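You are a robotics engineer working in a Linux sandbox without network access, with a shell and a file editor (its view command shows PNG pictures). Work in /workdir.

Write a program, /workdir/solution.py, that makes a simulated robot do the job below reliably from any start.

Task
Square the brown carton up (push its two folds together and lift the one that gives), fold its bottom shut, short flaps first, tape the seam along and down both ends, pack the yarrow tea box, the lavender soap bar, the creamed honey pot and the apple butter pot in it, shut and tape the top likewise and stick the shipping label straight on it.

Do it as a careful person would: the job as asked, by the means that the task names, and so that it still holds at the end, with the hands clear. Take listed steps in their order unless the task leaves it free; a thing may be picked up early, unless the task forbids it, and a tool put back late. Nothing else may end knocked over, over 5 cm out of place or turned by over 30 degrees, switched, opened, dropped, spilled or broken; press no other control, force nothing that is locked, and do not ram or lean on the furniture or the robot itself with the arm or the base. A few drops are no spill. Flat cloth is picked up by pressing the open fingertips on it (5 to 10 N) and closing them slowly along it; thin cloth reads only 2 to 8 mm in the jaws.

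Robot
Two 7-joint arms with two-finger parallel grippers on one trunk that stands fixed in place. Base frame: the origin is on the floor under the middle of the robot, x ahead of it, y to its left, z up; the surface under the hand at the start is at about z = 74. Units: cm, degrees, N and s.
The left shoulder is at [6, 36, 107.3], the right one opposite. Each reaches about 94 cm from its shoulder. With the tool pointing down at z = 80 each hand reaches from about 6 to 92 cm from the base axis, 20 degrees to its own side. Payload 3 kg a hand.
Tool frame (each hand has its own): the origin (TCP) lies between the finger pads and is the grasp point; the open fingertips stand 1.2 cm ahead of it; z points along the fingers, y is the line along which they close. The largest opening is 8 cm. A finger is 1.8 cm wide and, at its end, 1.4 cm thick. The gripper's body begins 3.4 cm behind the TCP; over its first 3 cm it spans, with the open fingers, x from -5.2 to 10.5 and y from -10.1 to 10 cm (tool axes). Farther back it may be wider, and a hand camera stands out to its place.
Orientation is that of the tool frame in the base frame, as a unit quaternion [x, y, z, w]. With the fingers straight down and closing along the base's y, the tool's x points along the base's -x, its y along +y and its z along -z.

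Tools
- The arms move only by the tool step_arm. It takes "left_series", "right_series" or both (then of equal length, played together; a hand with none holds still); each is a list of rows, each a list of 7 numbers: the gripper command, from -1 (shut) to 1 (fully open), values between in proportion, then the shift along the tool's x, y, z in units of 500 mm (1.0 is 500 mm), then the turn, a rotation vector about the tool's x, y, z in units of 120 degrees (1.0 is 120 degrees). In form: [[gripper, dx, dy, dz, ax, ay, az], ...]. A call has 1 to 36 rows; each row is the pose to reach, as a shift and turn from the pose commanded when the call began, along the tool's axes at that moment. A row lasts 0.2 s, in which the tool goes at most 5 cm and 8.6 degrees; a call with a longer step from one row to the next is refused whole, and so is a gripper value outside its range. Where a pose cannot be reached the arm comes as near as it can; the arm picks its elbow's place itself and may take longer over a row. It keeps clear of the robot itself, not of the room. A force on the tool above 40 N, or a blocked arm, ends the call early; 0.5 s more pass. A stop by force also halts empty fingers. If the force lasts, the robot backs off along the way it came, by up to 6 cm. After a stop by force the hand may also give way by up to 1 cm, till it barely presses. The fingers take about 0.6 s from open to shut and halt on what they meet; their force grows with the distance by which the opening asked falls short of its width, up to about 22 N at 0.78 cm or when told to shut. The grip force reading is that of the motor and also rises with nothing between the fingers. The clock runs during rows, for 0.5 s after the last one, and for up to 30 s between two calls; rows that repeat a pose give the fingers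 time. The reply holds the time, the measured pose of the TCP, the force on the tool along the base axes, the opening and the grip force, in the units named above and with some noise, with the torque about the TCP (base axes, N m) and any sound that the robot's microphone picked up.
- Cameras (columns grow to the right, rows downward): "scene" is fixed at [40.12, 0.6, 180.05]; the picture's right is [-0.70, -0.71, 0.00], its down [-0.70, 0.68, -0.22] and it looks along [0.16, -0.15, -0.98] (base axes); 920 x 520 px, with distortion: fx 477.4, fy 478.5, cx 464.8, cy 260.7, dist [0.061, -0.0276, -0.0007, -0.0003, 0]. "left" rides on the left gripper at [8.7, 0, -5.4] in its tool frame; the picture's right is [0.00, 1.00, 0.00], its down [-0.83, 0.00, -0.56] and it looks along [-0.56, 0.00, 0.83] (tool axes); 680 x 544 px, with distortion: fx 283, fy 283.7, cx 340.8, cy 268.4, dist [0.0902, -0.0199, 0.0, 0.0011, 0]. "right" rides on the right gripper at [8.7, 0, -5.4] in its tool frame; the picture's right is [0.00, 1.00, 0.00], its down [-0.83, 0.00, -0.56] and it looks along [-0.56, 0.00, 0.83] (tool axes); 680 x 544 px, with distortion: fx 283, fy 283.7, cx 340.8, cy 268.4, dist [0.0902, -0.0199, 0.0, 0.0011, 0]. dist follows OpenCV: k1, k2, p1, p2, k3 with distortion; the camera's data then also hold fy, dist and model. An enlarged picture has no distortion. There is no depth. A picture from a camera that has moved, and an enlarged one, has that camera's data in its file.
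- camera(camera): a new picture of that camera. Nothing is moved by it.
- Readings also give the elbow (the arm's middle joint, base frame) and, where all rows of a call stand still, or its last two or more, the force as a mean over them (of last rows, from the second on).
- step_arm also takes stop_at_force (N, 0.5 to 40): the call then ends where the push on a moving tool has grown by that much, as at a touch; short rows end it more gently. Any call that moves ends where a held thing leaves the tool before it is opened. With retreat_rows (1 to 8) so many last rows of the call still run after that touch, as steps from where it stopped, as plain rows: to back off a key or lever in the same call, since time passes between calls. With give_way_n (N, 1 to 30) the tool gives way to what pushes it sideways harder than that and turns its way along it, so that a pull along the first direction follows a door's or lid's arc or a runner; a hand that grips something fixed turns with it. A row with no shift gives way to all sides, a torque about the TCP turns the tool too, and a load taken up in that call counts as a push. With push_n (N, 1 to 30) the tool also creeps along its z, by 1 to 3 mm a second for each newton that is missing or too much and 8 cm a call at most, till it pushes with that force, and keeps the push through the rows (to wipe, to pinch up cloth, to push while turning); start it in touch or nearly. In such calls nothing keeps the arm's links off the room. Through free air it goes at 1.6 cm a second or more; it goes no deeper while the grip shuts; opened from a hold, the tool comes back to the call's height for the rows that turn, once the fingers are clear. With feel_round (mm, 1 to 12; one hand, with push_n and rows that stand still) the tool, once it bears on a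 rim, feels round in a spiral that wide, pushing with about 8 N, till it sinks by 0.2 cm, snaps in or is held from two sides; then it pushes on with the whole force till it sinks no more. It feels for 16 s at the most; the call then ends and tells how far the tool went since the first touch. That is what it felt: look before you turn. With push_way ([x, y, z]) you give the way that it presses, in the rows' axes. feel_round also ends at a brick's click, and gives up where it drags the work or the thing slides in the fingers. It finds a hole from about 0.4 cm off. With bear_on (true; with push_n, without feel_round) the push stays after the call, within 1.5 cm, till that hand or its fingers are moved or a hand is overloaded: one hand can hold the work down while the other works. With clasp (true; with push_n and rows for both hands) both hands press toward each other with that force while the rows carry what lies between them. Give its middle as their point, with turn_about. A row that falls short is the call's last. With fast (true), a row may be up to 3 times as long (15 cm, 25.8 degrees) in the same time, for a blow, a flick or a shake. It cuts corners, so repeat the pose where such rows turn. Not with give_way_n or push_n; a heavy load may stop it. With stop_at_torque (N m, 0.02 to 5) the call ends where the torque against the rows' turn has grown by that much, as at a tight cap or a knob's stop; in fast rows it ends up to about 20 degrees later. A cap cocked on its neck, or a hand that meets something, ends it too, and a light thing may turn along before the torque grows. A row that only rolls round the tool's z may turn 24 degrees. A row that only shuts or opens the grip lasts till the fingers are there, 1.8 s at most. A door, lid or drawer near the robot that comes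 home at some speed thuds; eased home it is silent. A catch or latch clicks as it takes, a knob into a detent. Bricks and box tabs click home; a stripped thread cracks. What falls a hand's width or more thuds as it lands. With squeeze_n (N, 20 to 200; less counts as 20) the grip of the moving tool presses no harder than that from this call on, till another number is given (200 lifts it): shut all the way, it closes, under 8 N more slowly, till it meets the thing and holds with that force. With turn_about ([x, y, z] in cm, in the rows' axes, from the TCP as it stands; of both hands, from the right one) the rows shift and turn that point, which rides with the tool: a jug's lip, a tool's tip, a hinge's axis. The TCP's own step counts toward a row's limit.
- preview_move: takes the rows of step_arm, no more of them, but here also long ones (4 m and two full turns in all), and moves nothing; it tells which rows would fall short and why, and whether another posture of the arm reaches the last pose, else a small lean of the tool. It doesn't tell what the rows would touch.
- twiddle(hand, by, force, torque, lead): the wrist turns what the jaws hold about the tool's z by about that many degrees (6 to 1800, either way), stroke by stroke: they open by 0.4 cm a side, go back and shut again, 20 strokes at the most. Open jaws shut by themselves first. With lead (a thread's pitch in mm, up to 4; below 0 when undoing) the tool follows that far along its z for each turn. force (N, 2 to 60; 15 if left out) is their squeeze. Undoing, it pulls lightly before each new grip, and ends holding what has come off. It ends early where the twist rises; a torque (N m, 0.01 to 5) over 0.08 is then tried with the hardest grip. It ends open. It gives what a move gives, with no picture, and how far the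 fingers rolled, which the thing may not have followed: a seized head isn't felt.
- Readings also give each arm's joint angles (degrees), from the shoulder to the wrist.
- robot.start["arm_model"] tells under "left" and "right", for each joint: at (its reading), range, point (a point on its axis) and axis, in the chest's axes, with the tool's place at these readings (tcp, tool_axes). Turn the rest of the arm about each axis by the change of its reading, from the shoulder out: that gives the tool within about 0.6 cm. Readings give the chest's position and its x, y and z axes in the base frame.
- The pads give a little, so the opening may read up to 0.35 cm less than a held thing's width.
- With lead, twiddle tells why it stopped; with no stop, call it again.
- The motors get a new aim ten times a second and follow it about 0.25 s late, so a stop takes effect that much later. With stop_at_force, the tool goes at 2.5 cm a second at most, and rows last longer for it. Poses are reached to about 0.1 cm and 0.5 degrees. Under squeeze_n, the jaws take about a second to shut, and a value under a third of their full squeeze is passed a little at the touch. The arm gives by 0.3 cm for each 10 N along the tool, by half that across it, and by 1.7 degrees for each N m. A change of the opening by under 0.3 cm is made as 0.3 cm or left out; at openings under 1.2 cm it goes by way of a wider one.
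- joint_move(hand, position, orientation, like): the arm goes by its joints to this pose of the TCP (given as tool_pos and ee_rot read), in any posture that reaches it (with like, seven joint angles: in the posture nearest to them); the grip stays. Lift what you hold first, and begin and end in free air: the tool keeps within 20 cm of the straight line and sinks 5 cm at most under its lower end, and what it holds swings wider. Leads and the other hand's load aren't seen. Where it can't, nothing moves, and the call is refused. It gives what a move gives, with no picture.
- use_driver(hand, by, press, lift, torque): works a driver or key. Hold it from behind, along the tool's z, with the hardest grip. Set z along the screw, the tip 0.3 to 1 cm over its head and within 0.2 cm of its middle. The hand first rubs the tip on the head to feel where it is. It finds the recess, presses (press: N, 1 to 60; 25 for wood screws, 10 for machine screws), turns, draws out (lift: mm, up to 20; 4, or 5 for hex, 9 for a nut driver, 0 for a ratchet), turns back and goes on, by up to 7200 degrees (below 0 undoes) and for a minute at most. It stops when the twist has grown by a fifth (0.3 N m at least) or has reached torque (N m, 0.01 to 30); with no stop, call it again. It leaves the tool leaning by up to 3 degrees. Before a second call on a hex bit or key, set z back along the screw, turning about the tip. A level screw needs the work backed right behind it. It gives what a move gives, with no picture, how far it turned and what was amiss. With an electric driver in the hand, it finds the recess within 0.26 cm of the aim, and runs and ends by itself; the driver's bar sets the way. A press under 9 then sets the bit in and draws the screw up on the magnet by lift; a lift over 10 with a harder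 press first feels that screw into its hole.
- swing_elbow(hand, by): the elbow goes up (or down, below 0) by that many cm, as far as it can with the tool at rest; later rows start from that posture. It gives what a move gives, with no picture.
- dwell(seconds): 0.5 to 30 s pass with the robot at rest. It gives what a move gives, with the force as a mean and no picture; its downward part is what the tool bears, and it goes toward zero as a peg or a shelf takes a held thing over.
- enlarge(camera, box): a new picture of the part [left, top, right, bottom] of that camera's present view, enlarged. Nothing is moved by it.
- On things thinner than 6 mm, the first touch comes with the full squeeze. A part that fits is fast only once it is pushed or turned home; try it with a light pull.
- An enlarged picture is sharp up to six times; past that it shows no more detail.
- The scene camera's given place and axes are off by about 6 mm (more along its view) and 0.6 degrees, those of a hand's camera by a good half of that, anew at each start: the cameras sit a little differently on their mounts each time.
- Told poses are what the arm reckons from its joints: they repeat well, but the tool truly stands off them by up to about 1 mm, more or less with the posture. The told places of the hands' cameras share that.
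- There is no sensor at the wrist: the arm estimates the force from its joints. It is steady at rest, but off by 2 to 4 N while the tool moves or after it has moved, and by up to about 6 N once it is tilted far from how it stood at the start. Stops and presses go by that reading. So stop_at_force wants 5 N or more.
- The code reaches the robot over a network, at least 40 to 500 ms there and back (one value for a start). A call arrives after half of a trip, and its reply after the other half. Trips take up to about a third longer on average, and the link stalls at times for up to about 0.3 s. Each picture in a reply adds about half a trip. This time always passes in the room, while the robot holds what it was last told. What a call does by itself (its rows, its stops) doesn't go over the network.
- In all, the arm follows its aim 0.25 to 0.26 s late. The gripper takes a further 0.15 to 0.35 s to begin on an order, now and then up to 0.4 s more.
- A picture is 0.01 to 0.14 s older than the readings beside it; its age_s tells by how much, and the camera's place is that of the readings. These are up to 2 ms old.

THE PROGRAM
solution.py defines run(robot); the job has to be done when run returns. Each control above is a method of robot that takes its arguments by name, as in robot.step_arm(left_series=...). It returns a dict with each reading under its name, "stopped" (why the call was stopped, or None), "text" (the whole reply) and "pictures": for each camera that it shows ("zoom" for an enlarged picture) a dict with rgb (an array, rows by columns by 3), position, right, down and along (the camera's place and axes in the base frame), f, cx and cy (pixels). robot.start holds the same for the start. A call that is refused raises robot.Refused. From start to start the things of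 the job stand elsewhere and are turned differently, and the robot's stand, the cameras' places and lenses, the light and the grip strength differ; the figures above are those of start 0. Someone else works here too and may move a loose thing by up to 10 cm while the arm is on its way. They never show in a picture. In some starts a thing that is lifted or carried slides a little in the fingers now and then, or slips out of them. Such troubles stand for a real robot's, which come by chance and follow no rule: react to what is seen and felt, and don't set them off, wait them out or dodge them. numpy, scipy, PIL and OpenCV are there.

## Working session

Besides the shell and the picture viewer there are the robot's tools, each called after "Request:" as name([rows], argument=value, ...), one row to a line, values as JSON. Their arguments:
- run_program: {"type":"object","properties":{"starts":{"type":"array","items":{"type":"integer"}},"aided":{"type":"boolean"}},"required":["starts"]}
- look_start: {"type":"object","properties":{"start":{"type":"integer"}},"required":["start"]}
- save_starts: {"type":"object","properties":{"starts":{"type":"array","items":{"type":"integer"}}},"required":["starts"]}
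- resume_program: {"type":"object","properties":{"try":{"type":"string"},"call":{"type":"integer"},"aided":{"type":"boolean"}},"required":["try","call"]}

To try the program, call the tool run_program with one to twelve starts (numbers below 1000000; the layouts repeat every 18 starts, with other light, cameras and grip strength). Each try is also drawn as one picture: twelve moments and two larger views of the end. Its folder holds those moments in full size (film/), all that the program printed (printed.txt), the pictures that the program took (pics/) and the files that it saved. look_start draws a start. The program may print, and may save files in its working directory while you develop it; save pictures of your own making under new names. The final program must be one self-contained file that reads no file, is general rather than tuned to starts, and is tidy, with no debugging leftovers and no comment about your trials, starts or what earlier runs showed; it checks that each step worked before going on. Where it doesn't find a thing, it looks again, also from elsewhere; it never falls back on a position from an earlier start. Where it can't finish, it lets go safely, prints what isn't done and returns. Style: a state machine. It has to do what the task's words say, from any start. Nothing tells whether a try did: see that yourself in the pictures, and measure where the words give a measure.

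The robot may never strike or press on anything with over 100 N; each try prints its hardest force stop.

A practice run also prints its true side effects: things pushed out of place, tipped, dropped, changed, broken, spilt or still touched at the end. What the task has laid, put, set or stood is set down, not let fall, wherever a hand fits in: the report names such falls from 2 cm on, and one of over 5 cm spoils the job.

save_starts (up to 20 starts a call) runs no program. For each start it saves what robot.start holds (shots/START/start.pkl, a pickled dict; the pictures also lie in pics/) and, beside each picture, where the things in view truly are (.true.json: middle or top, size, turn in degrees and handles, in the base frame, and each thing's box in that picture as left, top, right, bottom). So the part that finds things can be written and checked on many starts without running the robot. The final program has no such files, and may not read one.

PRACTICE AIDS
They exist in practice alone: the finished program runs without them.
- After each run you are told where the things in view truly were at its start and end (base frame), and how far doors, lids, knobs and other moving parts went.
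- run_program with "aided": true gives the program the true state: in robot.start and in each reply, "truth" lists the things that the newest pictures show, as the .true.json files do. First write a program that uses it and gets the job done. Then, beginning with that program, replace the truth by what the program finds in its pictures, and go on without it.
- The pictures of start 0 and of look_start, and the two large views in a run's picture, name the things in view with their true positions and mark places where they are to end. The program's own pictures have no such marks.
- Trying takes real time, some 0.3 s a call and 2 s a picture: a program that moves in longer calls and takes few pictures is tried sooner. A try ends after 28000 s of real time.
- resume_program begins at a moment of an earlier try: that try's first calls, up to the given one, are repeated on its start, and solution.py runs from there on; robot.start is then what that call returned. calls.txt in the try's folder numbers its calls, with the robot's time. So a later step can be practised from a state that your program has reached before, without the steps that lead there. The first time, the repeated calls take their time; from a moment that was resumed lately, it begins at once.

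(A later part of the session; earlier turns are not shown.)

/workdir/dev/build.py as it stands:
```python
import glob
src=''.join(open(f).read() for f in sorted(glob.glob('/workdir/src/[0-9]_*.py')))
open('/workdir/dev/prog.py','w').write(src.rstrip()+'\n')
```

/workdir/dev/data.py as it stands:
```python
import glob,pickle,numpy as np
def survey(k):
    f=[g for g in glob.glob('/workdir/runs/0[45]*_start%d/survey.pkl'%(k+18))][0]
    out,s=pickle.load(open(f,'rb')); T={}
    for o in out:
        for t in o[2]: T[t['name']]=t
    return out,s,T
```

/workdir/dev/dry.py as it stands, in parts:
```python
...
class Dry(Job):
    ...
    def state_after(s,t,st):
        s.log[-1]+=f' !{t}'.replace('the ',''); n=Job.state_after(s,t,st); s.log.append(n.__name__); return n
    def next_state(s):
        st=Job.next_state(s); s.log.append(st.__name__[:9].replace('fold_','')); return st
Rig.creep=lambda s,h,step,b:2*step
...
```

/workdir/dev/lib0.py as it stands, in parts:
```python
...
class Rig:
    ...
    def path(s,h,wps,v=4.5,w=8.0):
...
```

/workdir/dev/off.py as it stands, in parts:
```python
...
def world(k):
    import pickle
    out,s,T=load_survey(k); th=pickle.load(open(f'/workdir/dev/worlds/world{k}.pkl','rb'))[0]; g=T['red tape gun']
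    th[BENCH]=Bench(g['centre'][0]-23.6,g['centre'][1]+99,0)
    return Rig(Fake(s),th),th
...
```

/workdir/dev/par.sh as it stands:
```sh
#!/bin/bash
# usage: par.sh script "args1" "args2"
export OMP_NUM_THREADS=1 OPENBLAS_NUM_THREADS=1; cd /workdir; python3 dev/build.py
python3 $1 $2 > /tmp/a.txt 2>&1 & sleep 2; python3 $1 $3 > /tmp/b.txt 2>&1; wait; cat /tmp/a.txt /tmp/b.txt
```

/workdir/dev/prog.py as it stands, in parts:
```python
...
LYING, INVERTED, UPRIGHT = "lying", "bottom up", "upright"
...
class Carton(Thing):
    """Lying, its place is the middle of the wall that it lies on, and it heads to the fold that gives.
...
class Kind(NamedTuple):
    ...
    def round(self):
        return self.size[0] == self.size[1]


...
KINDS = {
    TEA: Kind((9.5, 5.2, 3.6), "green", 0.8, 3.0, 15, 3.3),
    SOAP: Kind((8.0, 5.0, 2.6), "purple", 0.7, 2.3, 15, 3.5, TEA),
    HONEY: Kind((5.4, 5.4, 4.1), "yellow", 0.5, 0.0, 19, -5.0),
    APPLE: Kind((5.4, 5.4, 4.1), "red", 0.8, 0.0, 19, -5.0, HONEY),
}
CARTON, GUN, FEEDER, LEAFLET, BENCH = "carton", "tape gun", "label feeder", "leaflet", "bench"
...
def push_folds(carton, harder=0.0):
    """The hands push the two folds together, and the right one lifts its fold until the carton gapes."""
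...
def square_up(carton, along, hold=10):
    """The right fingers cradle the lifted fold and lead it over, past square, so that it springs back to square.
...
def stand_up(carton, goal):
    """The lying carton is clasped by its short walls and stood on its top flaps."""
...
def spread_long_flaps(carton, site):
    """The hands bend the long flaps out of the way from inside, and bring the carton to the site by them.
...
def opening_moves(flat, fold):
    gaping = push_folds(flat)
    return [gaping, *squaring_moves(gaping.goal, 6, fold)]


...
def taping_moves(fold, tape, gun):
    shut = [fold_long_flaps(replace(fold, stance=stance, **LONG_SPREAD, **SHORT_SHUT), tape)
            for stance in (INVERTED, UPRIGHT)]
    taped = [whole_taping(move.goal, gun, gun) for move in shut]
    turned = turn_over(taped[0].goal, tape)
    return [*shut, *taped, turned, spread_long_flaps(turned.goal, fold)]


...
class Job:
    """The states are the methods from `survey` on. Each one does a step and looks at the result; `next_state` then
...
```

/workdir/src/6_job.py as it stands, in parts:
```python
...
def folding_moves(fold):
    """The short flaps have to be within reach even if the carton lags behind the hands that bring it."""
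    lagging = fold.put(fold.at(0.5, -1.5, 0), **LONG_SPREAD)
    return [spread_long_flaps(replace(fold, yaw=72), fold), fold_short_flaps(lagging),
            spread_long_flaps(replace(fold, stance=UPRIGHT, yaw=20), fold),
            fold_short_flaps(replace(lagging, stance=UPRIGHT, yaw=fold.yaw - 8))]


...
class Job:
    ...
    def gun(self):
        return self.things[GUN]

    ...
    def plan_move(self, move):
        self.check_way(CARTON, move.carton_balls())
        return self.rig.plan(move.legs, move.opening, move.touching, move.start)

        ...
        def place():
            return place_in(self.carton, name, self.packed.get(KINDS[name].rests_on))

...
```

```bash
cd /workdir; cat src/2_things.py; sleep 420; cat /tmp/a.txt /tmp/b.txt
```

```text
# -------------------------------------------------------------------------------- shapes of the things

LENGTH, WIDTH, WALL, FLAP, CARD, TAPE = 24.0, 17.0, 10.1, 8.6, 0.35, 4.8
LYING, INVERTED, UPRIGHT = "lying", "bottom up", "upright"


@dataclass(frozen=True)
class Thing:
    x: float
    y: float
    yaw: float
    FITTED, ANGLES = ("x", "y", "yaw"), ()
    PLAIN = 0.5  # the mean merit of its edges in a picture that shows it

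    @property
    def place(self):
        return np.array([self.x, self.y, 0.0])

    @property
    def ahead(self):
        return heading(self.yaw)

    @property
    def aside(self):
        return heading(self.yaw + 90)

    def at(self, ahead, aside, z):
        return self.place + ahead * self.ahead + aside * self.aside + z * Z

    def spots(self, aheads, asides, z):
        return np.array([self.at(ahead, aside, z) for ahead, aside in product(aheads, asides)])

    def shapes(self):
        """The blocks whose edges show in a picture."""
        return self.blocks()

    def edges(self):
        return tuple(map(np.vstack, zip(*(block.edges() for block in self.shapes()))))

    def toward(self, goal, share):
        return replace(self, **{name: getattr(self, name) + share * (getattr(goal, name) - getattr(self, name))
                                for name in ("x", "y", "yaw")})

    def way_to(self, goal, step=1.5, swing=4):
        count = max(np.linalg.norm(goal.place - self.place) / step, abs(goal.yaw - self.yaw) / swing, 1)
        return [self.toward(goal, share) for share in steps(0, 1, 1 / count)]

    def put(self, place, **changes):
        return replace(self, x=place[0], y=place[1], **changes)

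    def balls(self, radius=0.0):
        """Balls along its edges."""
        points = self.edges()[0]
        return np.c_[points, np.full(len(points), radius)]

    def aside_to(self, other):
        return (other.place - self.place) @ self.aside

    def is_near(self, other, far, wide, period=180):
        return np.linalg.norm(self.place - other.place) < far and abs(wrap(self.yaw - other.yaw, period)) < wide


@dataclass(frozen=True)
class Carton(Thing):
    """Lying, its place is the middle of the wall that it lies on, and it heads to the fold that gives.
    Standing, its place is its middle, and it heads along the seam, away from the robot.
    The four upper flaps are at 0 in line with their walls and at 90 when shut."""
    stance: str = LYING
    corner: float = 2.0
    right: float = 0.0
    far: float = 0.0
    left: float = 0.0
    near: float = 0.0
    sealed: bool = False
    PLAIN = 0.33

    @property
    def ANGLES(self):
        return ("corner",) if self.sealed or self.stance == LYING else ("corner", "right", "far", "left", "near")

    def variants(self, name):
        """The carton with one of its angles at each value that it can have."""
        spans = {"corner": (2, 122, 4) if self.stance == LYING else (75, 105, 5),
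                 "right": (-78, 60, 6), "left": (-78, 60, 6)}
        return [replace(self, **{name: angle}) for angle in steps(*spans.get(name, (-78, 108, 6)))]

    def lines_up_with(self, site):
        """Whether it stands as near the site as pushes on its long flaps can bring it."""
        return abs(self.aside_to(site)) < 3 and abs(self.yaw - site.yaw) < 8

    @property
    def is_spread(self):
        return max(self.left, self.right) < -45

    def tint(self):
        if self.sealed:
            return "orange", self.spots(steps(-10.5, 10.5, 3), (-1.2, 0), self.lid)
        return "brown", np.array([block.centre for block in self.blocks()])

    @property
    def rim(self):
        return TABLE + WALL + (FLAP if self.stance == INVERTED else 0.2)

    @property
    def lid(self):
        return self.rim + CARD / 2

    def blocks(self):
        if self.sealed:
            body = Block.standing(self.place, self.yaw, (LENGTH + 2 * CARD, WIDTH + 2 * CARD, self.rim - TABLE))
            return [body._replace(axes=np.column_stack([self.ahead, heading(self.yaw + self.corner), Z])),
                    Block.standing(self.place, self.yaw, (LENGTH, TAPE, 0.06), self.lid - 0.06)]
        one, two, up = (self.ahead, Z, -self.aside) if self.stance == LYING else (self.ahead, self.aside, Z)
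        long, short = LENGTH * one, WIDTH * (cos(self.corner) * one + sin(self.corner) * two)
        first = self.at(0, 0, TABLE + CARD) if self.stance == LYING else self.at(0, 0, self.rim - WALL / 2) - short / 2
        folds = first - long / 2 + np.array([0 * long, long, long + short, short])
        panels = []
        for i, angle in enumerate((self.right, self.far, self.left, self.near)):
            span = folds[(i + 1) % 4] - folds[i]
            along, half, high = unit(span), np.linalg.norm(span) / 2, WALL / 2 - CARD * (i % 2)
            out = np.cross(along, up)
            middle = folds[i] + span / 2 + out * CARD / 2
            panels.append(Block(middle, np.column_stack([along, up, out]), np.array([half, WALL / 2, CARD / 2])))
            for end, bend in ((1, angle), (-1, 90 * (self.stance == UPRIGHT))):
                way = end * up * cos(bend) - out * sin(bend)
                face = end * up * sin(bend) + out * cos(bend)
                hinge = middle + end * high * up - out * CARD / 2
                panels.append(Block(hinge + way * FLAP / 2 + face * CARD / 2, np.column_stack([along, way, face]),
                                    np.array([half - 0.35, FLAP / 2, CARD / 2])))
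        return panels


class Kind(NamedTuple):
    """One of the goods: its looks, how it is held, and its place in the carton."""
    size: tuple
    colour: str
    depth: float        # of the grasp under its top
    off_centre: float   # of the grasp, toward the hand's camera
    lean: float         # of the hand, which keeps its camera off the carton's wall
    aside: float        # of its place from the carton's middle
    rests_on: str = ""

    @property
    def round(self):
        return self.size[0] == self.size[1]


TEA, SOAP, HONEY, APPLE = "yarrow tea box", "lavender soap bar", "creamed honey pot", "apple butter pot"
KINDS = {
    TEA: Kind((9.5, 5.2, 3.6), "green", 0.8, 3.0, 15, 3.3),
    SOAP: Kind((8.0, 5.0, 2.6), "purple", 0.7, 2.3, 15, 3.5, TEA),
    HONEY: Kind((5.4, 5.4, 4.1), "yellow", 0.5, 0.0, 19, -5.0),
    APPLE: Kind((5.4, 5.4, 4.1), "red", 0.8, 0.0, 19, -5.0, HONEY),
}
CARTON, GUN, FEEDER, LEAFLET, BENCH = "carton", "tape gun", "label feeder", "leaflet", "bench"


@dataclass(frozen=True)
class Good(Thing):
    name: str
    foot: float = TABLE

    @property
    def kind(self):
        return KINDS[self.name]

    @property
    def FITTED(self):
        return ("x", "y") if self.kind.round else Thing.FITTED

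    @property
    def top(self):
        return self.foot + self.kind.size[2]

    def blocks(self):
        return [Block.standing(self.place, self.yaw, self.kind.size, self.foot, self.kind.round)]

    def shapes(self):
        length, width, _ = self.kind.size
        if self.kind.round:
            return [Block.standing(self.place, 0, (length, width, 0.1), self.top - 0.1, True)]
        return self.blocks() + [Block.standing(self.place, self.yaw, (length, 0.72 * width, 0.1), self.top - 0.05)]

    def tint(self):
        if self.kind.round:
            return self.kind.colour, self.at(0, 0, self.top) + [2.2 * heading(yaw) for yaw in range(0, 360, 45)]
        return self.kind.colour, self.spots((-3, -1, 1, 3), np.array([-0.44, 0.44]) * self.kind.size[1], self.top)


class HeldGood(Good):
    @property
    def FITTED(self):
        return super().FITTED + ("foot",)


@dataclass(frozen=True)
class Label(Thing):
    """Heads from its barcode end, which hangs over the feeder's edge, to its other end."""
    z: float = TABLE + 7.5
    LENGTH, WIDTH = 11.4, 7.6

    def blocks(self):
        return [Block.standing(self.place, self.yaw, (self.LENGTH, self.WIDTH, 0.1), self.z - 0.1)]

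    def tint(self):
        return "white", self.spots((-4.5, -1.5, 1.5, 4.5), (-3.3, 3.3), self.z)


@dataclass(frozen=True)
class Feeder(Label):
    """The feeder with the label on it; its place is the label's."""

    def blocks(self):
        return super().blocks() + [Block.standing(self.at(2.6, 0, 0), self.yaw, (11.8, 12.0, 7.4))]


@dataclass(frozen=True)
class Gun(Thing):
    """Heads from its handle to its roller. It lies on its side plate, unless a fall has rolled it over."""
    roll: int = 0
    PLAIN = 0.42
    ON_EDGE, FLIPPED = 90, 180
    RESTS = {0: (2.9, 0), ON_EDGE: (4.6, 6.8), FLIPPED: (2.7, 3.7)}  # the height of its middle, and its handle's dip

    def part(self, middle, size=(0, 0, 0), round=False):
        height, dip = self.RESTS[self.roll]
        axes = turn(Z, self.yaw) @ turn(Y, -dip) @ turn(X, self.roll)
        return Block(self.at(0, 0, TABLE + height) + axes @ middle, axes, np.array(size) / 2, round)

    def on_handle(self, ahead):
        return self.part((ahead, -1.7, 0)).centre

    def blocks(self):
        return [self.part((-8.9, -1.7, 0), (13.0, 2.0, 3.0)), self.part((3.5, 0.85, 0), (10.9, 10.9, 4.8), True),
                self.part((14.0, -4.9, 0), (2.4, 2.4, 5.2), True)]

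    def shapes(self):
        hub, plate = self.part((3.5, 0.85, 0), (7.6, 7.6, 4.9), True), self.part((1.25, -0.7, -2.75), (10.5, 5.8, 0.3))
        return self.blocks() + [hub] + [plate] * (self.roll > 0)

    def tint(self):
        hub = [self.part((ahead, aside, 2.4)).centre for ahead, aside in product((1.8, 5.2), (-0.9, 2.6))]
        return "red", np.array([self.on_handle(ahead) for ahead in (-14, -11, -8, -5)] + hub * (self.roll == 0))


@dataclass(frozen=True)
class Leaflet(Thing):
    """Leans back from the middle of its foot, the way it heads."""
    WIDTH, SLOPE, LEAN = 42.0, 30.3, 29.2

    def blocks(self):
        way = cos(self.LEAN) * Z + sin(self.LEAN) * self.ahead
        axes = np.column_stack([self.aside, way, np.cross(self.aside, way)])
        half = np.array([self.WIDTH / 2, self.SLOPE / 2, 0.1])
        return [Block(self.at(0, 0, TABLE) + way * self.SLOPE / 2, axes, half)]

    def tint(self):
        return "white", self.spots([1.5 * sin(self.LEAN)], steps(-19, 19, 4), TABLE + 1.5 * cos(self.LEAN))


@dataclass(frozen=True)
class Bench(Thing):
    """Its place is the left end of its front edge. The strip at its back holds stores and is kept clear of."""

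    def blocks(self):
        return [Block.standing(self.at(30, -50, 0), self.yaw, (200, 300, 20), TABLE - 20.5),
                Block.standing(self.at(70, -50, 0), self.yaw, (30, 300, 18))]


0 95s calls 264 looks 50 T836 [(58, -22, -90), (49, -25, 60), (51, -28, 20)] OK make_room c1 yarr,make_room c1 appl
1 55s calls 244 looks 47 T784 [(54, -16, -90), (53, -21, 60), (55, -24, 20)] OK make_room c1 yarr
2 101s calls 258 looks 47 T823 [(58, -22, -90), (53, -25, 60), (53, -25, 20)] OK make_room c3 lave
```

```bash
cd /workdir; cat /tmp/a.txt; echo ---; cat /tmp/b.txt; ps aux | grep dry | head; cat dev/stub.py; cat dev/wrap.py; cat dev/rs.py; cat dev/off.py
```

```text
0 95s calls 264 looks 50 T836 [(58, -22, -90), (49, -25, 60), (51, -28, 20)] OK make_room c1 yarr,make_room c1 appl
1 55s calls 244 looks 47 T784 [(54, -16, -90), (53, -21, 60), (55, -24, 20)] OK make_room c1 yarr
2 101s calls 258 looks 47 T823 [(58, -22, -90), (53, -25, 60), (53, -25, 20)] OK make_room c3 lave
---
agent    12051  0.0  0.1   5260  4208 ?        S    14:53   0:00 /bin/bash dev/par.sh dev/dry.py 0 1 2 3 4 5 6 7 8 9 10 11 12 13 14 15 16 17
agent    12123  0.0  0.0   4320  2692 ?        S    15:00   0:00 grep dry
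import sys; sys.path.insert(0,'/workdir/dev')
import wrap
def run(robot): wrap.run(robot,HELP=False)
import sys,time,pickle,os,json; sys.path.insert(0,'/workdir/dev')
import prog
from prog import *
def true_carton(T,g):
    walls=[np.array(t['centre']) for n,t in T.items() if n=='brown carton' or (n.startswith('brown carton') and n.endswith('wall'))]
    flaps=[t for n,t in T.items() if n.endswith('flap')]
    if len(walls)+len(flaps)<3: return None
    def parts(c):
        B=replace(c,sealed=False).blocks(); return np.array([b.centre for b in B[::3]]),np.array([b.centre-b.axes[:,1]*FLAP/2-b.axes[:,2]*CARD/2 for i,b in enumerate(B) if i%3])
    def mk(v): return replace(g,x=v[0],y=v[1],yaw=v[2],corner=v[3])
    def res(v):
        W,H=parts(mk(v)); near=lambda P,p:(P-p)[np.linalg.norm(P-p,axis=1).argmin()]
        return np.concatenate([near(W,w) for w in walls]+[near(H,np.array(f['pivot'])) for f in flaps]+[[.001*(v[3]-g.corner)]])
    corners=[g.corner]+([T[n]['now'] for n in('brown carton right wall',) if n in T] if g.stance==LYING else [])
    r=min((least_squares(res,[g.x+dx,g.y+dy,g.yaw,c]) for c in corners for dx,dy in((0,0),(6,0),(-6,0),(0,6),(0,-6))),key=lambda r:r.cost)
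    if np.sqrt(2*r.cost/(len(walls)+len(flaps)))>.7: return None
    c=mk(r.x); H=parts(c)[1]
    if g.stance!=LYING:
        for f in flaps:
            i=np.linalg.norm(H-f['pivot'],axis=1).argmin()
            if i%2==0: c=replace(c,**{('right','far','left','near')[i//2]:f['now']})
    return c
def true_thing(n,T,g):
    if n==CARTON: return true_carton(T,g)
    t=T.get({GUN:'red tape gun',FEEDER:'shipping label'}.get(n,n))
    if t is None: return None
    y=t['yaw']+90*(n==FEEDER)
    if n in KINDS: return replace(g,x=t['centre'][0],y=t['centre'][1],yaw=g.yaw if KINDS[n].round else g.yaw+wrap(y-g.yaw,180),foot=t['foot_top_z'][0])
    return replace(g,x=t['centre'][0],y=t['centre'][1],yaw=y)
def short(t):
    if t is None: return '-'
    return ' '.join(f'{getattr(t,n):.{1 if n in("x","y","yaw","foot") else 0}f}' for n in tuple(t.FITTED+t.ANGLES)+(('foot',) if type(t) is Good else ()))
class Spy:
    def __init__(s,robot,log): s.r=robot; s.log=log; s.n=0; s.start=robot.start; s.Refused=robot.Refused; s.pics=[]; s.T={}; s.t=0
    def __getattr__(s,name):
        f=getattr(s.r,name)
        def g(**k):
            s.n+=1; r=f(**k); s.t=r.get('t',s.t)
            if name=='camera':
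                s.pics.append((k['camera'],dict(r['pictures'][k['camera']]))); s.T.update({t['name']:t for t in r.get('truth',[])})
            else:
                F=' '.join(f"{h[0]}F{np.round(r[h+'_ft_force']).astype(int).tolist()} w{r[h+'_width']:.2f}" for h in HANDS)
                heard=' '.join(l for l in r['text'].splitlines() if 'heard' in l)
                s.log(f"    #{s.n} t{s.t:.0f} {name} {''.join(h[0]+str(len(k.get(h+'_series',[]))) for h in HANDS if h+'_series' in k)}{k.get('hand','')} {F} {r['stopped'] or ''} {heard}"+(' REACH' if 'out of reach' in r['text'] else ''))
            return r
        return g
KEEP=('things','mounts','flat_site','fold_site','tape_site','packed','taped','label','in_way','pressed','carton_guesses','keep_out','needed','gun_home','new_tape')
class Dev(Job):
    HELP=False
    def views(s):
        s.robot.pics=[]; s.robot.T={}; v=Job.views(s); s.nl+=1
        pics=[(h,{**p,'rgb':cv2.imencode('.png',p['rgb'])[1]}) for h,p in s.robot.pics]
        s.rec=dict(pics=pics,T=dict(s.robot.T),balls=np.vstack([p for h in HANDS for p in s.rig.balls(h)]),things=dict(s.things),mounts={h:m.copy() for h,m in s.mounts.items()},state=s.now,call=s.robot.n)
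        pickle.dump(s.rec,open(f'look_{s.nl:03d}.pkl','wb')); return v
    def look(s,*names,**kw):
        before=dict(s.things); t0=time.time(); lost=None; v=None
        try: v=Job.look(s,*names,**kw)
        except Lost as e: lost=e
        for n in s.things:
            if n in names or s.things[n]!=before[n]:
                tr=true_thing(n,s.robot.T,before[n]); seen=s.things[n]
                bad=tr is not None and (lost is not None or not seen.is_near(tr,.7,3 if 'yaw' in seen.FITTED else 999) or any(abs(getattr(seen,a)-getattr(tr,a))>6 for a in seen.ANGLES))
                s.log(f"  look {s.nl} {n[:6]} seen {short(seen)} | true {short(tr)} | {time.time()-t0:.0f}s"+(' LOST' if lost else '')+(' BAD' if bad else ''))
                if bad and s.HELP: s.things[n]=tr; lost=None
        if lost: raise lost
        return v or []
    def find_carton(s,v):
        g=(s.carton_guesses or [s.carton])[-1]
        try: Job.find_carton(s,v); g=s.carton
        finally: s.log(f"  find {s.nl} carton {s.carton.stance} sealed {s.carton.sealed} seen {short(s.carton)} | true {short(true_thing(CARTON,s.robot.T,g))}")
    def find_gun(s):
        t0=time.time(); Job.find_gun(s); t=s.robot.T.get('red tape gun',{}); s.log(f"  gun {s.nl} seen {short(s.gun)} roll {s.gun.roll} | true {t.get('centre')} {t.get('yaw')} tilt {t.get('tilt')} | {time.time()-t0:.0f}s")
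    def approach(s,plan,*a):
        s.log(f'  plan {plan.cost:.1f}'); return Job.approach(s,plan,*a)
def run(robot,HELP=False,resume=None,stop_at=None,first=None):
    f=open('log.txt','w')
    def log(x): f.write(x+'\n'); f.flush()
    spy=Spy(robot,log); j=Dev(spy) if not resume else None
    if resume:
        st=pickle.load(open(resume,'rb')); spy.start={**st['start'],**st['reading']}; j=Dev(spy); spy.n=st['n']
        j.things.update(st['things'])
        for k in KEEP[1:]: setattr(j,k,st[k])
        if first: j.next_state=lambda f=j.next_state,q=[first]:getattr(j,q.pop()) if q else f()
        j.rig.aim,j.rig.opening=st['aim'],st['opening']
    j.log=log; j.nl=0; j.HELP=HELP; j.now=''; t0=time.time()
    def wrap_state(name):
        fn=getattr(j,name)
        def g():
            j.now=name; log(f'{name} call {spy.n} t{spy.t:.0f} real {time.time()-t0:.0f}')
            if stop_at and stop_at(name,j): j.finished=True; return g
            keep=lambda d:{k:v for k,v in d.items() if k not in('pictures','truth')}
            pickle.dump({**{k:getattr(j,k) for k in KEEP},'start':keep(spy.start),'reading':keep(j.rig.reading),'aim':j.rig.aim,'opening':j.rig.opening,'n':spy.n},open(f'state_{spy.n}.pkl','wb'))
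            if name=='survey' and resume: return None
            try: return fn()
            except Trouble as e: log(f'  !! {type(e).__name__}: {e}'); raise
        g.__name__=name; setattr(j,name,g)
    for name in 'survey lay_out make_room open_up square stand spread fold_short fold_long tape turn pack stick press finish recover inspect put_gun_back move_aside move_back tip_gun flip_gun'.split(): wrap_state(name)
    j.run(); log(f'end call {spy.n} t{spy.t:.0f} real {time.time()-t0:.0f}')
import sys; sys.path.insert(0,'/workdir/dev')
from off import *
for k in map(int,sys.argv[1:]):
    rig,th=world(k); j=Job(rig.robot); j.things.update(th); j.gun_home=j.gun; t0=time.time()
    try: j.choose_sites()
    except Trouble as e: print(k,e); continue
    dt=time.time()-t0; F,T=j.fold_site,j.tape_site
    for n in KINDS: j.things.pop(n)
    def c(m):
        try: return f'{j.plan_move(m).cost:.0f}'
        except Trouble as e: return '!'+str(e).split()[1][:4]
    def at(s,a,b,y=0,**k): return s.put(s.at(a,b,0),yaw=s.yaw+y,**k)
    inv=[c(fold_short_flaps(at(F,a,b,y,**LONG_SPREAD))) for a,b,y in ((0,0,0),(1,-1.5,0),(-1,-1.5,0),(-1,1,8))]
    up=[c(fold_short_flaps(at(F,a,b,y,stance=UPRIGHT,**LONG_SPREAD))) for a,b,y in ((0,0,-8),(1,-1,-9),(-1,-1,-9),(-1,1,0))]
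    tp=[c(whole_taping(at(T,a,b,**LONG_AJAR,**SHORT_SHUT),j.gun,j.gun)) for a,b in ((0,0),(-3.7,0),(3.7,0),(3.7,1.5))]
    tu=[c(turn_over(at(T,a,0,sealed=True),T)) for a in (0,-3.7,3.7)]
    t2=[c(whole_taping(at(T,a,0,y,stance=UPRIGHT,**LONG_AJAR,**SHORT_SHUT),j.gun,j.gun)) for a,y in ((0,0),(.5,2),(-.5,2))]
    print(k,f'{dt:.0f}s e{th[BENCH].x:.0f}',*[f'({s.x:.0f},{s.y:.0f},{s.yaw})' for s in (j.flat_site,F,T)],'inv',*inv,'| up',*up,'| tape',*tp,'| turn',*tu,'| top',*t2,flush=True)
import sys,time; sys.path.insert(0,'/workdir/dev')
import build
from prog import *
from data import survey as load_survey
class Fake:
    Refused=RuntimeError
    def __init__(s,start): s.start=start
def world(k):
    import pickle
    out,s,T=load_survey(k); th=pickle.load(open(f'/workdir/dev/worlds/world{k}.pkl','rb'))[0]; g=T['red tape gun']
    th[BENCH]=Bench(g['centre'][0]-23.6,g['centre'][1]+99,0)
    return Rig(Fake(s),th),th
def tryplan(rig,legs,**kw):
    try: p=rig.plan(legs,**kw)
    except Trouble as e: return None,str(e).replace('the ','')
    return p,f'c{p.cost:.0f}'
def deg(q): return np.degrees(q).round().astype(int).tolist()
```

```bash
cd /workdir; cat /tmp/a.txt /tmp/b.txt; pkill -f dev/dry.py; sleep 1; python3 - <<'EOF'
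import re
s=open('dev/dry.py').read()
s=s.replace("st=Job.next_state(s); s.log","st=Job.next_state(s); V and print(f'{time.time()-t0:.0f}',s.log[-1],'->',st.__name__,flush=True); s.log")
s=s.replace("n=Job.state_after(s,t,st); s.log","n=Job.state_after(s,t,st); V and print(f'{time.time()-t0:.0f}',s.log[-1],'=>',n.__name__,flush=True); s.log")
s=s.replace("import prog\n","import prog,os\nV=os.environ.get('V')\n",1)
open('dev/dry.py','w').write(s)
EOF
export OMP_NUM_THREADS=1 OPENBLAS_NUM_THREADS=1; (V=1 timeout 200 python3 dev/dry.py 9 > /tmp/b.txt 2>&1 &) ; V=1 timeout 200 python3 dev/dry.py 3 > /tmp/a.txt 2>&1; sleep 2; cat /tmp/a.txt; echo; cat /tmp/b.txt
```

```text
0 95s calls 264 looks 50 T836 [(58, -22, -90), (49, -25, 60), (51, -28, 20)] OK make_room c1 yarr,make_room c1 appl
1 55s calls 244 looks 47 T784 [(54, -16, -90), (53, -21, 60), (55, -24, 20)] OK make_room c1 yarr
2 101s calls 258 looks 47 T823 [(58, -22, -90), (53, -25, 60), (53, -25, 20)] OK make_room c3 lave
103  !bench has no room for carton => survey

109  !bench has no room for carton => survey
```

```bash
cd /workdir; pkill -f dev/dry.py; cat > dev/why.py <<'EOF'
import sys; sys.path.insert(0,'/workdir/dev')
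from off import *
for k in map(int,sys.argv[1:]):
    rig,th=world(k); j=Job(rig.robot); j.things.update(th); j.gun_home=j.gun
    for n in KINDS: j.things.pop(n)
    def c(m):
        try: return f'{j.plan_move(m).cost:.0f}'
        except Trouble as e: return '!'+'_'.join(str(e).split()[1:3])[:9]
    edge=th[BENCH].x; xs = np.clip(60, edge + 10, max(edge + 12, 48)) + np.array([0, 4, 8])
    print(k,'edge',round(edge,1),'feeder',th[FEEDER].place.round(),th[FEEDER].yaw.__round__(),'leaflet',th[LEAFLET].place.round(),'gun',j.gun.place.round())
    for x,y,yaw in product(xs[:2],range(-29,-8,4),(60,52)):
        f=Carton(x,y,yaw,INVERTED,90)
        print('  fold',round(x),y,yaw,*[c(m) for m in folding_moves(f)],flush=True)
EOF
export OMP_NUM_THREADS=1 OPENBLAS_NUM_THREADS=1; (timeout 200 python3 dev/why.py 9 > /tmp/b.txt 2>&1 &) ; timeout 200 python3 dev/why.py 3 > /tmp/a.txt 2>&1; sleep 3; cat /tmp/a.txt /tmp/b.txt; diff /tmp/src_v1/6_job.py src/6_job.py | head -60
```

```text
3 edge 36.8 feeder [70.  5.  0.] 26 leaflet [ 85. -20.   0.] gun [ 60. -64.   0.]
  fold 49 -29 60 4 3 4 5
  fold 49 -29 52 4 13 4 !left_arm
  fold 49 -25 60 4 3 4 5
  fold 49 -25 52 4 5 4 8
  fold 49 -21 60 4 3 4 6
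  fold 49 -21 52 4 4 4 9
  fold 49 -17 60 4 3 4 7
  fold 49 -17 52 4 5 4 9
  fold 49 -13 60 4 3 4 6
  fold 49 -13 52 4 5 4 8
  fold 49 -9 60 3 3 4 5
  fold 49 -9 52 4 4 4 6
  fold 53 -29 60 4 !left_arm 4 !left_arm
  fold 53 -29 52 4 !left_arm 4 !left_arm
  fold 53 -25 60 4 3 4 3
  fold 53 -25 52 4 !left_arm 4 !left_arm
  fold 53 -21 60 4 3 4 3
  fold 53 -21 52 4 4 4 5
  fold 53 -17 60 4 3 4 4
  fold 53 -17 52 4 3 4 5
  fold 53 -13 60 4 3 4 3
  fold 53 -13 52 4 3 4 4
  fold 53 -9 60 4 3 4 3
  fold 53 -9 52 4 3 4 4
9 edge 41.8 feeder [78.  6.  0.] -2 leaflet [ 92. -22.   0.] gun [ 65. -65.   0.]
  fold 54 -29 60 4 !left_arm 4 !left_arm
  fold 54 -29 52 4 !left_arm 4 !left_arm
  fold 54 -25 60 4 5 4 4
  fold 54 -25 52 4 !left_arm 4 !left_arm
  fold 54 -21 60 4 3 4 3
  fold 54 -21 52 4 6 4 8
  fold 54 -17 60 4 3 4 3
  fold 54 -17 52 4 3 4 4
  fold 54 -13 60 4 3 4 3
  fold 54 -13 52 4 3 4 4
  fold 54 -9 60 4 3 4 3
  fold 54 -9 52 4 3 4 4
  fold 58 -29 60 6 !left_arm 4 !left_arm
  fold 58 -29 52 6 !left_arm 4 !left_arm
  fold 58 -25 60 4 !left_arm 4 !left_arm
  fold 58 -25 52 5 !left_arm 4 !left_arm
  fold 58 -21 60 4 8 4 10
  fold 58 -21 52 4 !left_arm 4 !left_arm
  fold 58 -17 60 4 3 4 3
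  fold 58 -17 52 4 !left_arm 4 !left_arm
  fold 58 -13 60 4 3 4 3
  fold 58 -13 52 4 4 4 5
  fold 58 -9 60 4 3 4 3
  fold 58 -9 52 4 3 4 3
16c16
<     plans, troubles = [], [Trouble("there is no place for the move")]
---
>     plans, troubles = [], [Cramped("there is no place for the move")]
40,43c40,44
<     spread = spread_long_flaps(replace(fold, yaw=72), fold)
<     upright = replace(spread.goal, stance=UPRIGHT)
<     return [spread, fold_short_flaps(spread.goal),
<             spread_long_flaps(replace(fold, stance=UPRIGHT, yaw=20), fold), fold_short_flaps(upright)]
---
>     """The short flaps have to be within reach even if the carton lags behind the hands that bring it."""
>     lagging = fold.put(fold.at(0.5, -1.5, 0), **LONG_SPREAD)
>     return [spread_long_flaps(replace(fold, yaw=72), fold), fold_short_flaps(lagging),
>             spread_long_flaps(replace(fold, stance=UPRIGHT, yaw=20), fold),
>             fold_short_flaps(replace(lagging, stance=UPRIGHT, yaw=fold.yaw - 8))]
153c154
<         if max(carton.left, carton.right) > -45:
---
>         if not carton.is_spread:
154a156,157
>         if abs(carton.aside_to(self.fold_site)) > 2.5 and self.may_try(self.move_back):
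>             return self.move_back
165c168,169
<             if flat_in_way and self.may_try(self.move_aside):
---
>             open_in_way = isinstance(trouble, Cramped) and self.carton.is_spread
>             if (flat_in_way or open_in_way) and self.may_try(self.move_aside):
167a172,175
>         if isinstance(trouble, Cramped) and self.may_try(self.move_back):
>             adrift = self.carton.stance == INVERTED and not self.carton.is_near(self.tape_site, 1.5, 4)
>             if state == self.fold_short or (state == self.tape and adrift):
>                 return self.move_back
217,219c225,227
<         views, others = [], shapes_of(self.things, [GUN])
<         for place, yaw in (((-4, -8, 0), 0), ((0, 8, 0), -60)):
<             pose = Pose(self.gun_home.place + place + 110 * Z, leaning(-heading(yaw), 20))
---
>         views, others, beyond_reach = [], shapes_of(self.things, [GUN]), max(self.gun_home.x - 60, 0)
>         for place, yaw in (((-4, -8, 110), 0), ((0, 8, 110), -60)):
>             pose = Pose(self.gun_home.place + place - beyond_reach * X, leaning(-heading(yaw), 20 - beyond_reach))
282,283c290,291
<     def plan_take(self, good):
<         """A plan to take the good if it stood there."""
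---
>     def plan_take(self, good, carton=None):
>         """A plan to take the good if it stood there, with the carton as it is or as given."""
285c293
<                         lambda way: self.rig.plan(carry(good, good, way)[0], jaws_for(good), [good.name]), 1)[1]
---
>                         lambda way: self.rig.plan(carry(good, good, way)[0], jaws_for(good), [good.name], carton), 1)[1]
289,290c297,299
<         is_ready = self.carton.stance == UPRIGHT and self.carton.left < -45
<         carton = self.carton if is_ready else replace(self.fold_site, stance=UPRIGHT, **LONG_SPREAD)
---
>         carton = self.carton
>         if not (carton.stance == UPRIGHT and carton.is_spread and abs(carton.aside_to(self.fold_site)) <= 2.5):
>             carton = replace(self.fold_site, stance=UPRIGHT, **LONG_SPREAD)
304c313
<         """Makes the first two-handed move on the carton that can be made, and looks at what came of it."""
---
```

```bash
cd /workdir; cat > dev/why2.py <<'EOF'
import sys; sys.path.insert(0,'/workdir/dev')
from off import *
for k in map(int,sys.argv[1:]):
    rig,th=world(k); j=Job(rig.robot); j.things.update(th); j.gun_home=j.gun
    for n in KINDS: j.things.pop(n)
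    def c(m):
        try: return f'{j.plan_move(m).cost:.0f}'
        except Trouble as e: return '!'+'_'.join(str(e).split()[1:3])[:5]
    edge=th[BENCH].x; xs = np.clip(60, edge + 10, max(edge + 12, 48)) + np.array([0, 4, 8])
    print(k,'edge',round(edge,1))
    for x,y in product(xs[:2],range(-29,-8,4)):
        f=Carton(x,y,60,INVERTED,90)
        t=replace(f,yaw=20)
        print('  fold',round(x),y,'tape',*[c(m) for m in taping_moves(f,t,j.gun)],'| open',*[' '.join(c(m) for m in opening_moves(Carton(xs[1]+1,yy,-90),f))+' ;' for yy in (-28,-22)],flush=True)
EOF
export OMP_NUM_THREADS=1 OPENBLAS_NUM_THREADS=1; (timeout 200 python3 dev/why2.py 9 > /tmp/b.txt 2>&1 &) ; timeout 200 python3 dev/why2.py 3 > /tmp/a.txt 2>&1; sleep 3; cat /tmp/a.txt /tmp/b.txt
```

```text
3 edge 36.8
  fold 49 -29 tape 14 13 15 13 16 4 | open !tape_ !tape_ !label ; 2 2 !label ;
  fold 49 -25 tape 13 13 17 17 12 4 | open !tape_ !tape_ !label ; 2 2 !label ;
  fold 49 -21 tape 13 13 20 !arms_ 9 4 | open !tape_ !tape_ !label ; 2 2 !label ;
  fold 49 -17 tape 13 13 !right !right 8 4 | open !tape_ !tape_ !label ; 2 2 !label ;
  fold 49 -13 tape 13 13 !right !right 6 4 | open !tape_ !tape_ !label ; 2 2 !label ;
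  fold 49 -9 tape 13 13 !right !right 6 4 | open !tape_ !tape_ !arms_ ; 2 2 18 ;
  fold 53 -29 tape 14 13 !left_ 12 11 4 | open !tape_ !tape_ !label ; 2 2 !label ;
  fold 53 -25 tape 13 13 14 13 9 4 | open !tape_ !tape_ !label ; 2 2 !label ;
  fold 53 -21 tape 13 13 15 16 7 4 | open !tape_ !tape_ !label ; 2 2 !label ;
  fold 53 -17 tape 13 13 18 20 6 4 | open !tape_ !tape_ !label ; 2 2 !label ;
  fold 53 -13 tape 13 13 !right !right 6 4 | open !tape_ !tape_ !label ; 2 2 !label ;
  fold 53 -9 tape 13 13 !right !right 6 4 | open !tape_ !tape_ !label ; 2 2 !label ;
9 edge 41.8
  fold 54 -29 tape 14 13 !left_ 13 10 4 | open !tape_ !tape_ 5 ; 2 2 5 ;
  fold 54 -25 tape 13 13 11 12 8 4 | open !tape_ !tape_ !label ; 2 2 !label ;
  fold 54 -21 tape 13 13 13 15 6 4 | open !tape_ !tape_ !label ; 2 2 !label ;
  fold 54 -17 tape 13 13 16 18 6 4 | open !tape_ !tape_ !label ; 2 2 !label ;
  fold 54 -13 tape 13 13 19 21 6 4 | open !tape_ !tape_ !label ; 2 2 !label ;
  fold 54 -9 tape 13 13 !right !right 6 4 | open !tape_ !tape_ !arms_ ; 2 2 18 ;
  fold 58 -29 tape 14 13 !left_ !left_ 7 4 | open !tape_ !tape_ 5 ; 2 2 5 ;
  fold 58 -25 tape 14 13 13 10 6 4 | open !tape_ !tape_ !label ; 2 2 !label ;
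  fold 58 -21 tape 13 13 10 11 6 4 | open !tape_ !tape_ !label ; 2 2 !label ;
  fold 58 -17 tape 13 13 12 13 6 4 | open !tape_ !tape_ !label ; 2 2 !label ;
  fold 58 -13 tape 13 13 13 14 6 4 | open !tape_ !tape_ !label ; 2 2 !label ;
  fold 58 -9 tape 13 13 15 15 6 4 | open !tape_ !tape_ !label ; 2 2 !label ;
```

```bash
cd /workdir; cat > dev/why3.py <<'EOF'
import sys; sys.path.insert(0,'/workdir/dev')
from off import *
for k in map(int,sys.argv[1:]):
    rig,th=world(k); j=Job(rig.robot); j.things.update(th); j.gun_home=j.gun
    for n in KINDS: j.things.pop(n)
    def c(m):
        try: return f'{j.plan_move(m).cost:.0f}'
        except Trouble as e: return '!'+'_'.join(str(e).split()[1:3])[:3]
    edge=th[BENCH].x; xs = np.clip(60, edge + 10, max(edge + 12, 48)) + np.array([0, 4, 8])
    out=[]
    for x,y in ((xs[0],-25),(xs[1],-25),(xs[0],-21),(xs[1],-21)):
        f=Carton(x,y,60,INVERTED,90)
        sq=square_up(push_folds(Carton(xs[1]+1,-22,-90)).goal,6).goal
        out.append(f'({x:.0f},{y}) '+' '.join(c(stand_up(sq,replace(f,yaw=yaw)))+'/'+c(spread_long_flaps(replace(f,yaw=yaw),f)) for yaw in (72,78,84,90)))
    print(k,*out,sep=' | ',flush=True)
EOF
dev/par.sh dev/why3.py "0 1 2 3 4 5 6 7 8" "9 10 11 12 13 14 15 16 17"; ls runs | tail -14; grep -l "stand call" runs/*/log.txt | wc -l
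```

```text
0 | (49,-25) 5/4 5/4 5/5 5/6 | (53,-25) !lab/4 5/4 5/5 5/6 | (49,-21) 5/3 5/4 5/4 5/5 | (53,-21) !lab/4 5/4 5/5 5/6
1 | (49,-25) 5/4 5/4 5/5 5/6 | (53,-25) 5/4 5/4 5/5 5/6 | (49,-21) 5/4 5/4 5/4 5/5 | (53,-21) 5/4 5/4 5/5 5/6
2 | (49,-25) 5/4 5/4 5/5 5/6 | (53,-25) 5/4 5/4 5/5 5/6 | (49,-21) 5/4 5/4 5/4 5/5 | (53,-21) !lab/4 !lab/4 5/5 5/6
3 | (49,-25) !lab/4 !lab/4 5/5 5/6 | (53,-25) !lab/4 !lab/4 !lab/6 !lab/7 | (49,-21) !lab/4 !lab/4 5/4 5/5 | (53,-21) !lab/4 !lab/4 !lab/5 !lab/6
4 | (49,-25) 5/4 5/4 5/5 5/6 | (53,-25) 5/4 5/4 5/6 5/7 | (49,-21) 5/4 5/4 5/4 5/5 | (53,-21) 5/4 5/4 5/5 5/6
5 | (62,-25) 6/5 5/7 5/10 5/22 | (66,-25) !lef/!rig 7/!lef 5/!lef 4/!lef | (62,-21) 5/5 5/6 5/7 5/9 | (66,-21) !lab/!rig !lab/!rig 5/!rig 5/!rig
6 | (59,-25) !lab/4 5/5 5/6 5/8 | (63,-25) !lab/8 !lab/11 !lab/17 4/!lef | (59,-21) !lab/4 !lab/5 5/5 5/7 | (63,-21) !lab/8 !lab/9 !lab/10 5/13
7 | (54,-25) 5/4 5/4 5/6 5/7 | (58,-25) 5/4 5/5 5/6 5/8 | (54,-21) 5/4 5/4 5/5 5/6 | (58,-21) 5/4 5/5 5/5 5/7
8 | (49,-25) 5/4 5/4 5/5 5/6 | (53,-25) !lab/4 !lab/4 5/5 5/6 | (49,-21) !lab/3 5/4 5/4 5/5 | (53,-21) !lab/3 !lab/4 5/5 5/6
9 | (54,-25) !lab/4 5/4 5/6 5/7 | (58,-25) !lab/4 !lab/5 5/6 5/8 | (54,-21) !lab/4 5/4 5/5 5/6 | (58,-21) !lab/4 !lab/5 5/5 5/7
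10 | (49,-25) 5/4 5/4 5/5 5/6 | (53,-25) 5/4 5/4 5/5 5/6 | (49,-21) 5/4 5/4 5/4 5/5 | (53,-21) 5/4 5/4 5/5 5/6
11 | (54,-25) 5/4 5/4 5/6 5/7 | (58,-25) 5/4 5/5 5/6 5/8 | (54,-21) 5/4 5/4 5/5 5/6 | (58,-21) 5/4 5/5 5/5 5/7
12 | (49,-25) 5/4 5/4 5/5 5/6 | (53,-25) !lab/4 !lab/4 5/5 5/6 | (49,-21) !lab/4 5/4 5/4 5/5 | (53,-21) !lab/4 !lab/4 5/5 5/6
13 | (49,-25) 5/4 5/4 5/5 5/6 | (53,-25) 5/4 5/4 5/5 5/7 | (49,-21) 5/4 5/4 5/4 5/5 | (53,-21) 5/4 5/4 5/5 5/6
14 | (54,-25) 5/4 5/4 5/6 5/7 | (58,-25) 5/4 5/5 5/6 5/8 | (54,-21) !lab/4 !lab/4 5/5 5/6 | (58,-21) !lab/4 !lab/5 !lab/5 5/7
15 | (62,-25) 6/5 5/7 5/10 4/!lef | (66,-25) !lef/!rig 7/!lef 5/!lef 4/!lef | (62,-21) 5/5 5/6 5/7 5/9 | (66,-21) !lab/!rig !lab/!rig !lab/!rig 4/!rig
16 | (54,-25) 5/4 5/4 5/6 5/7 | (58,-25) 5/4 5/5 5/6 5/8 | (54,-21) 5/4 5/4 5/5 5/6 | (58,-21) 5/4 5/5 5/5 5/7
17 | (48,-25) 5/4 5/4 5/5 5/6 | (52,-25) 5/4 5/4 5/5 5/6 | (48,-21) 5/4 5/4 5/4 5/5 | (52,-21) 5/4 5/4 5/5 5/6
070_start55
071_start1008
071_start1009
071_start1010
071_start1011
071_start1012
071_start1013
071_start1014
071_start1020
071_start1021
071_start1022
071_start1023
071_start1024
072_start1011
20
```

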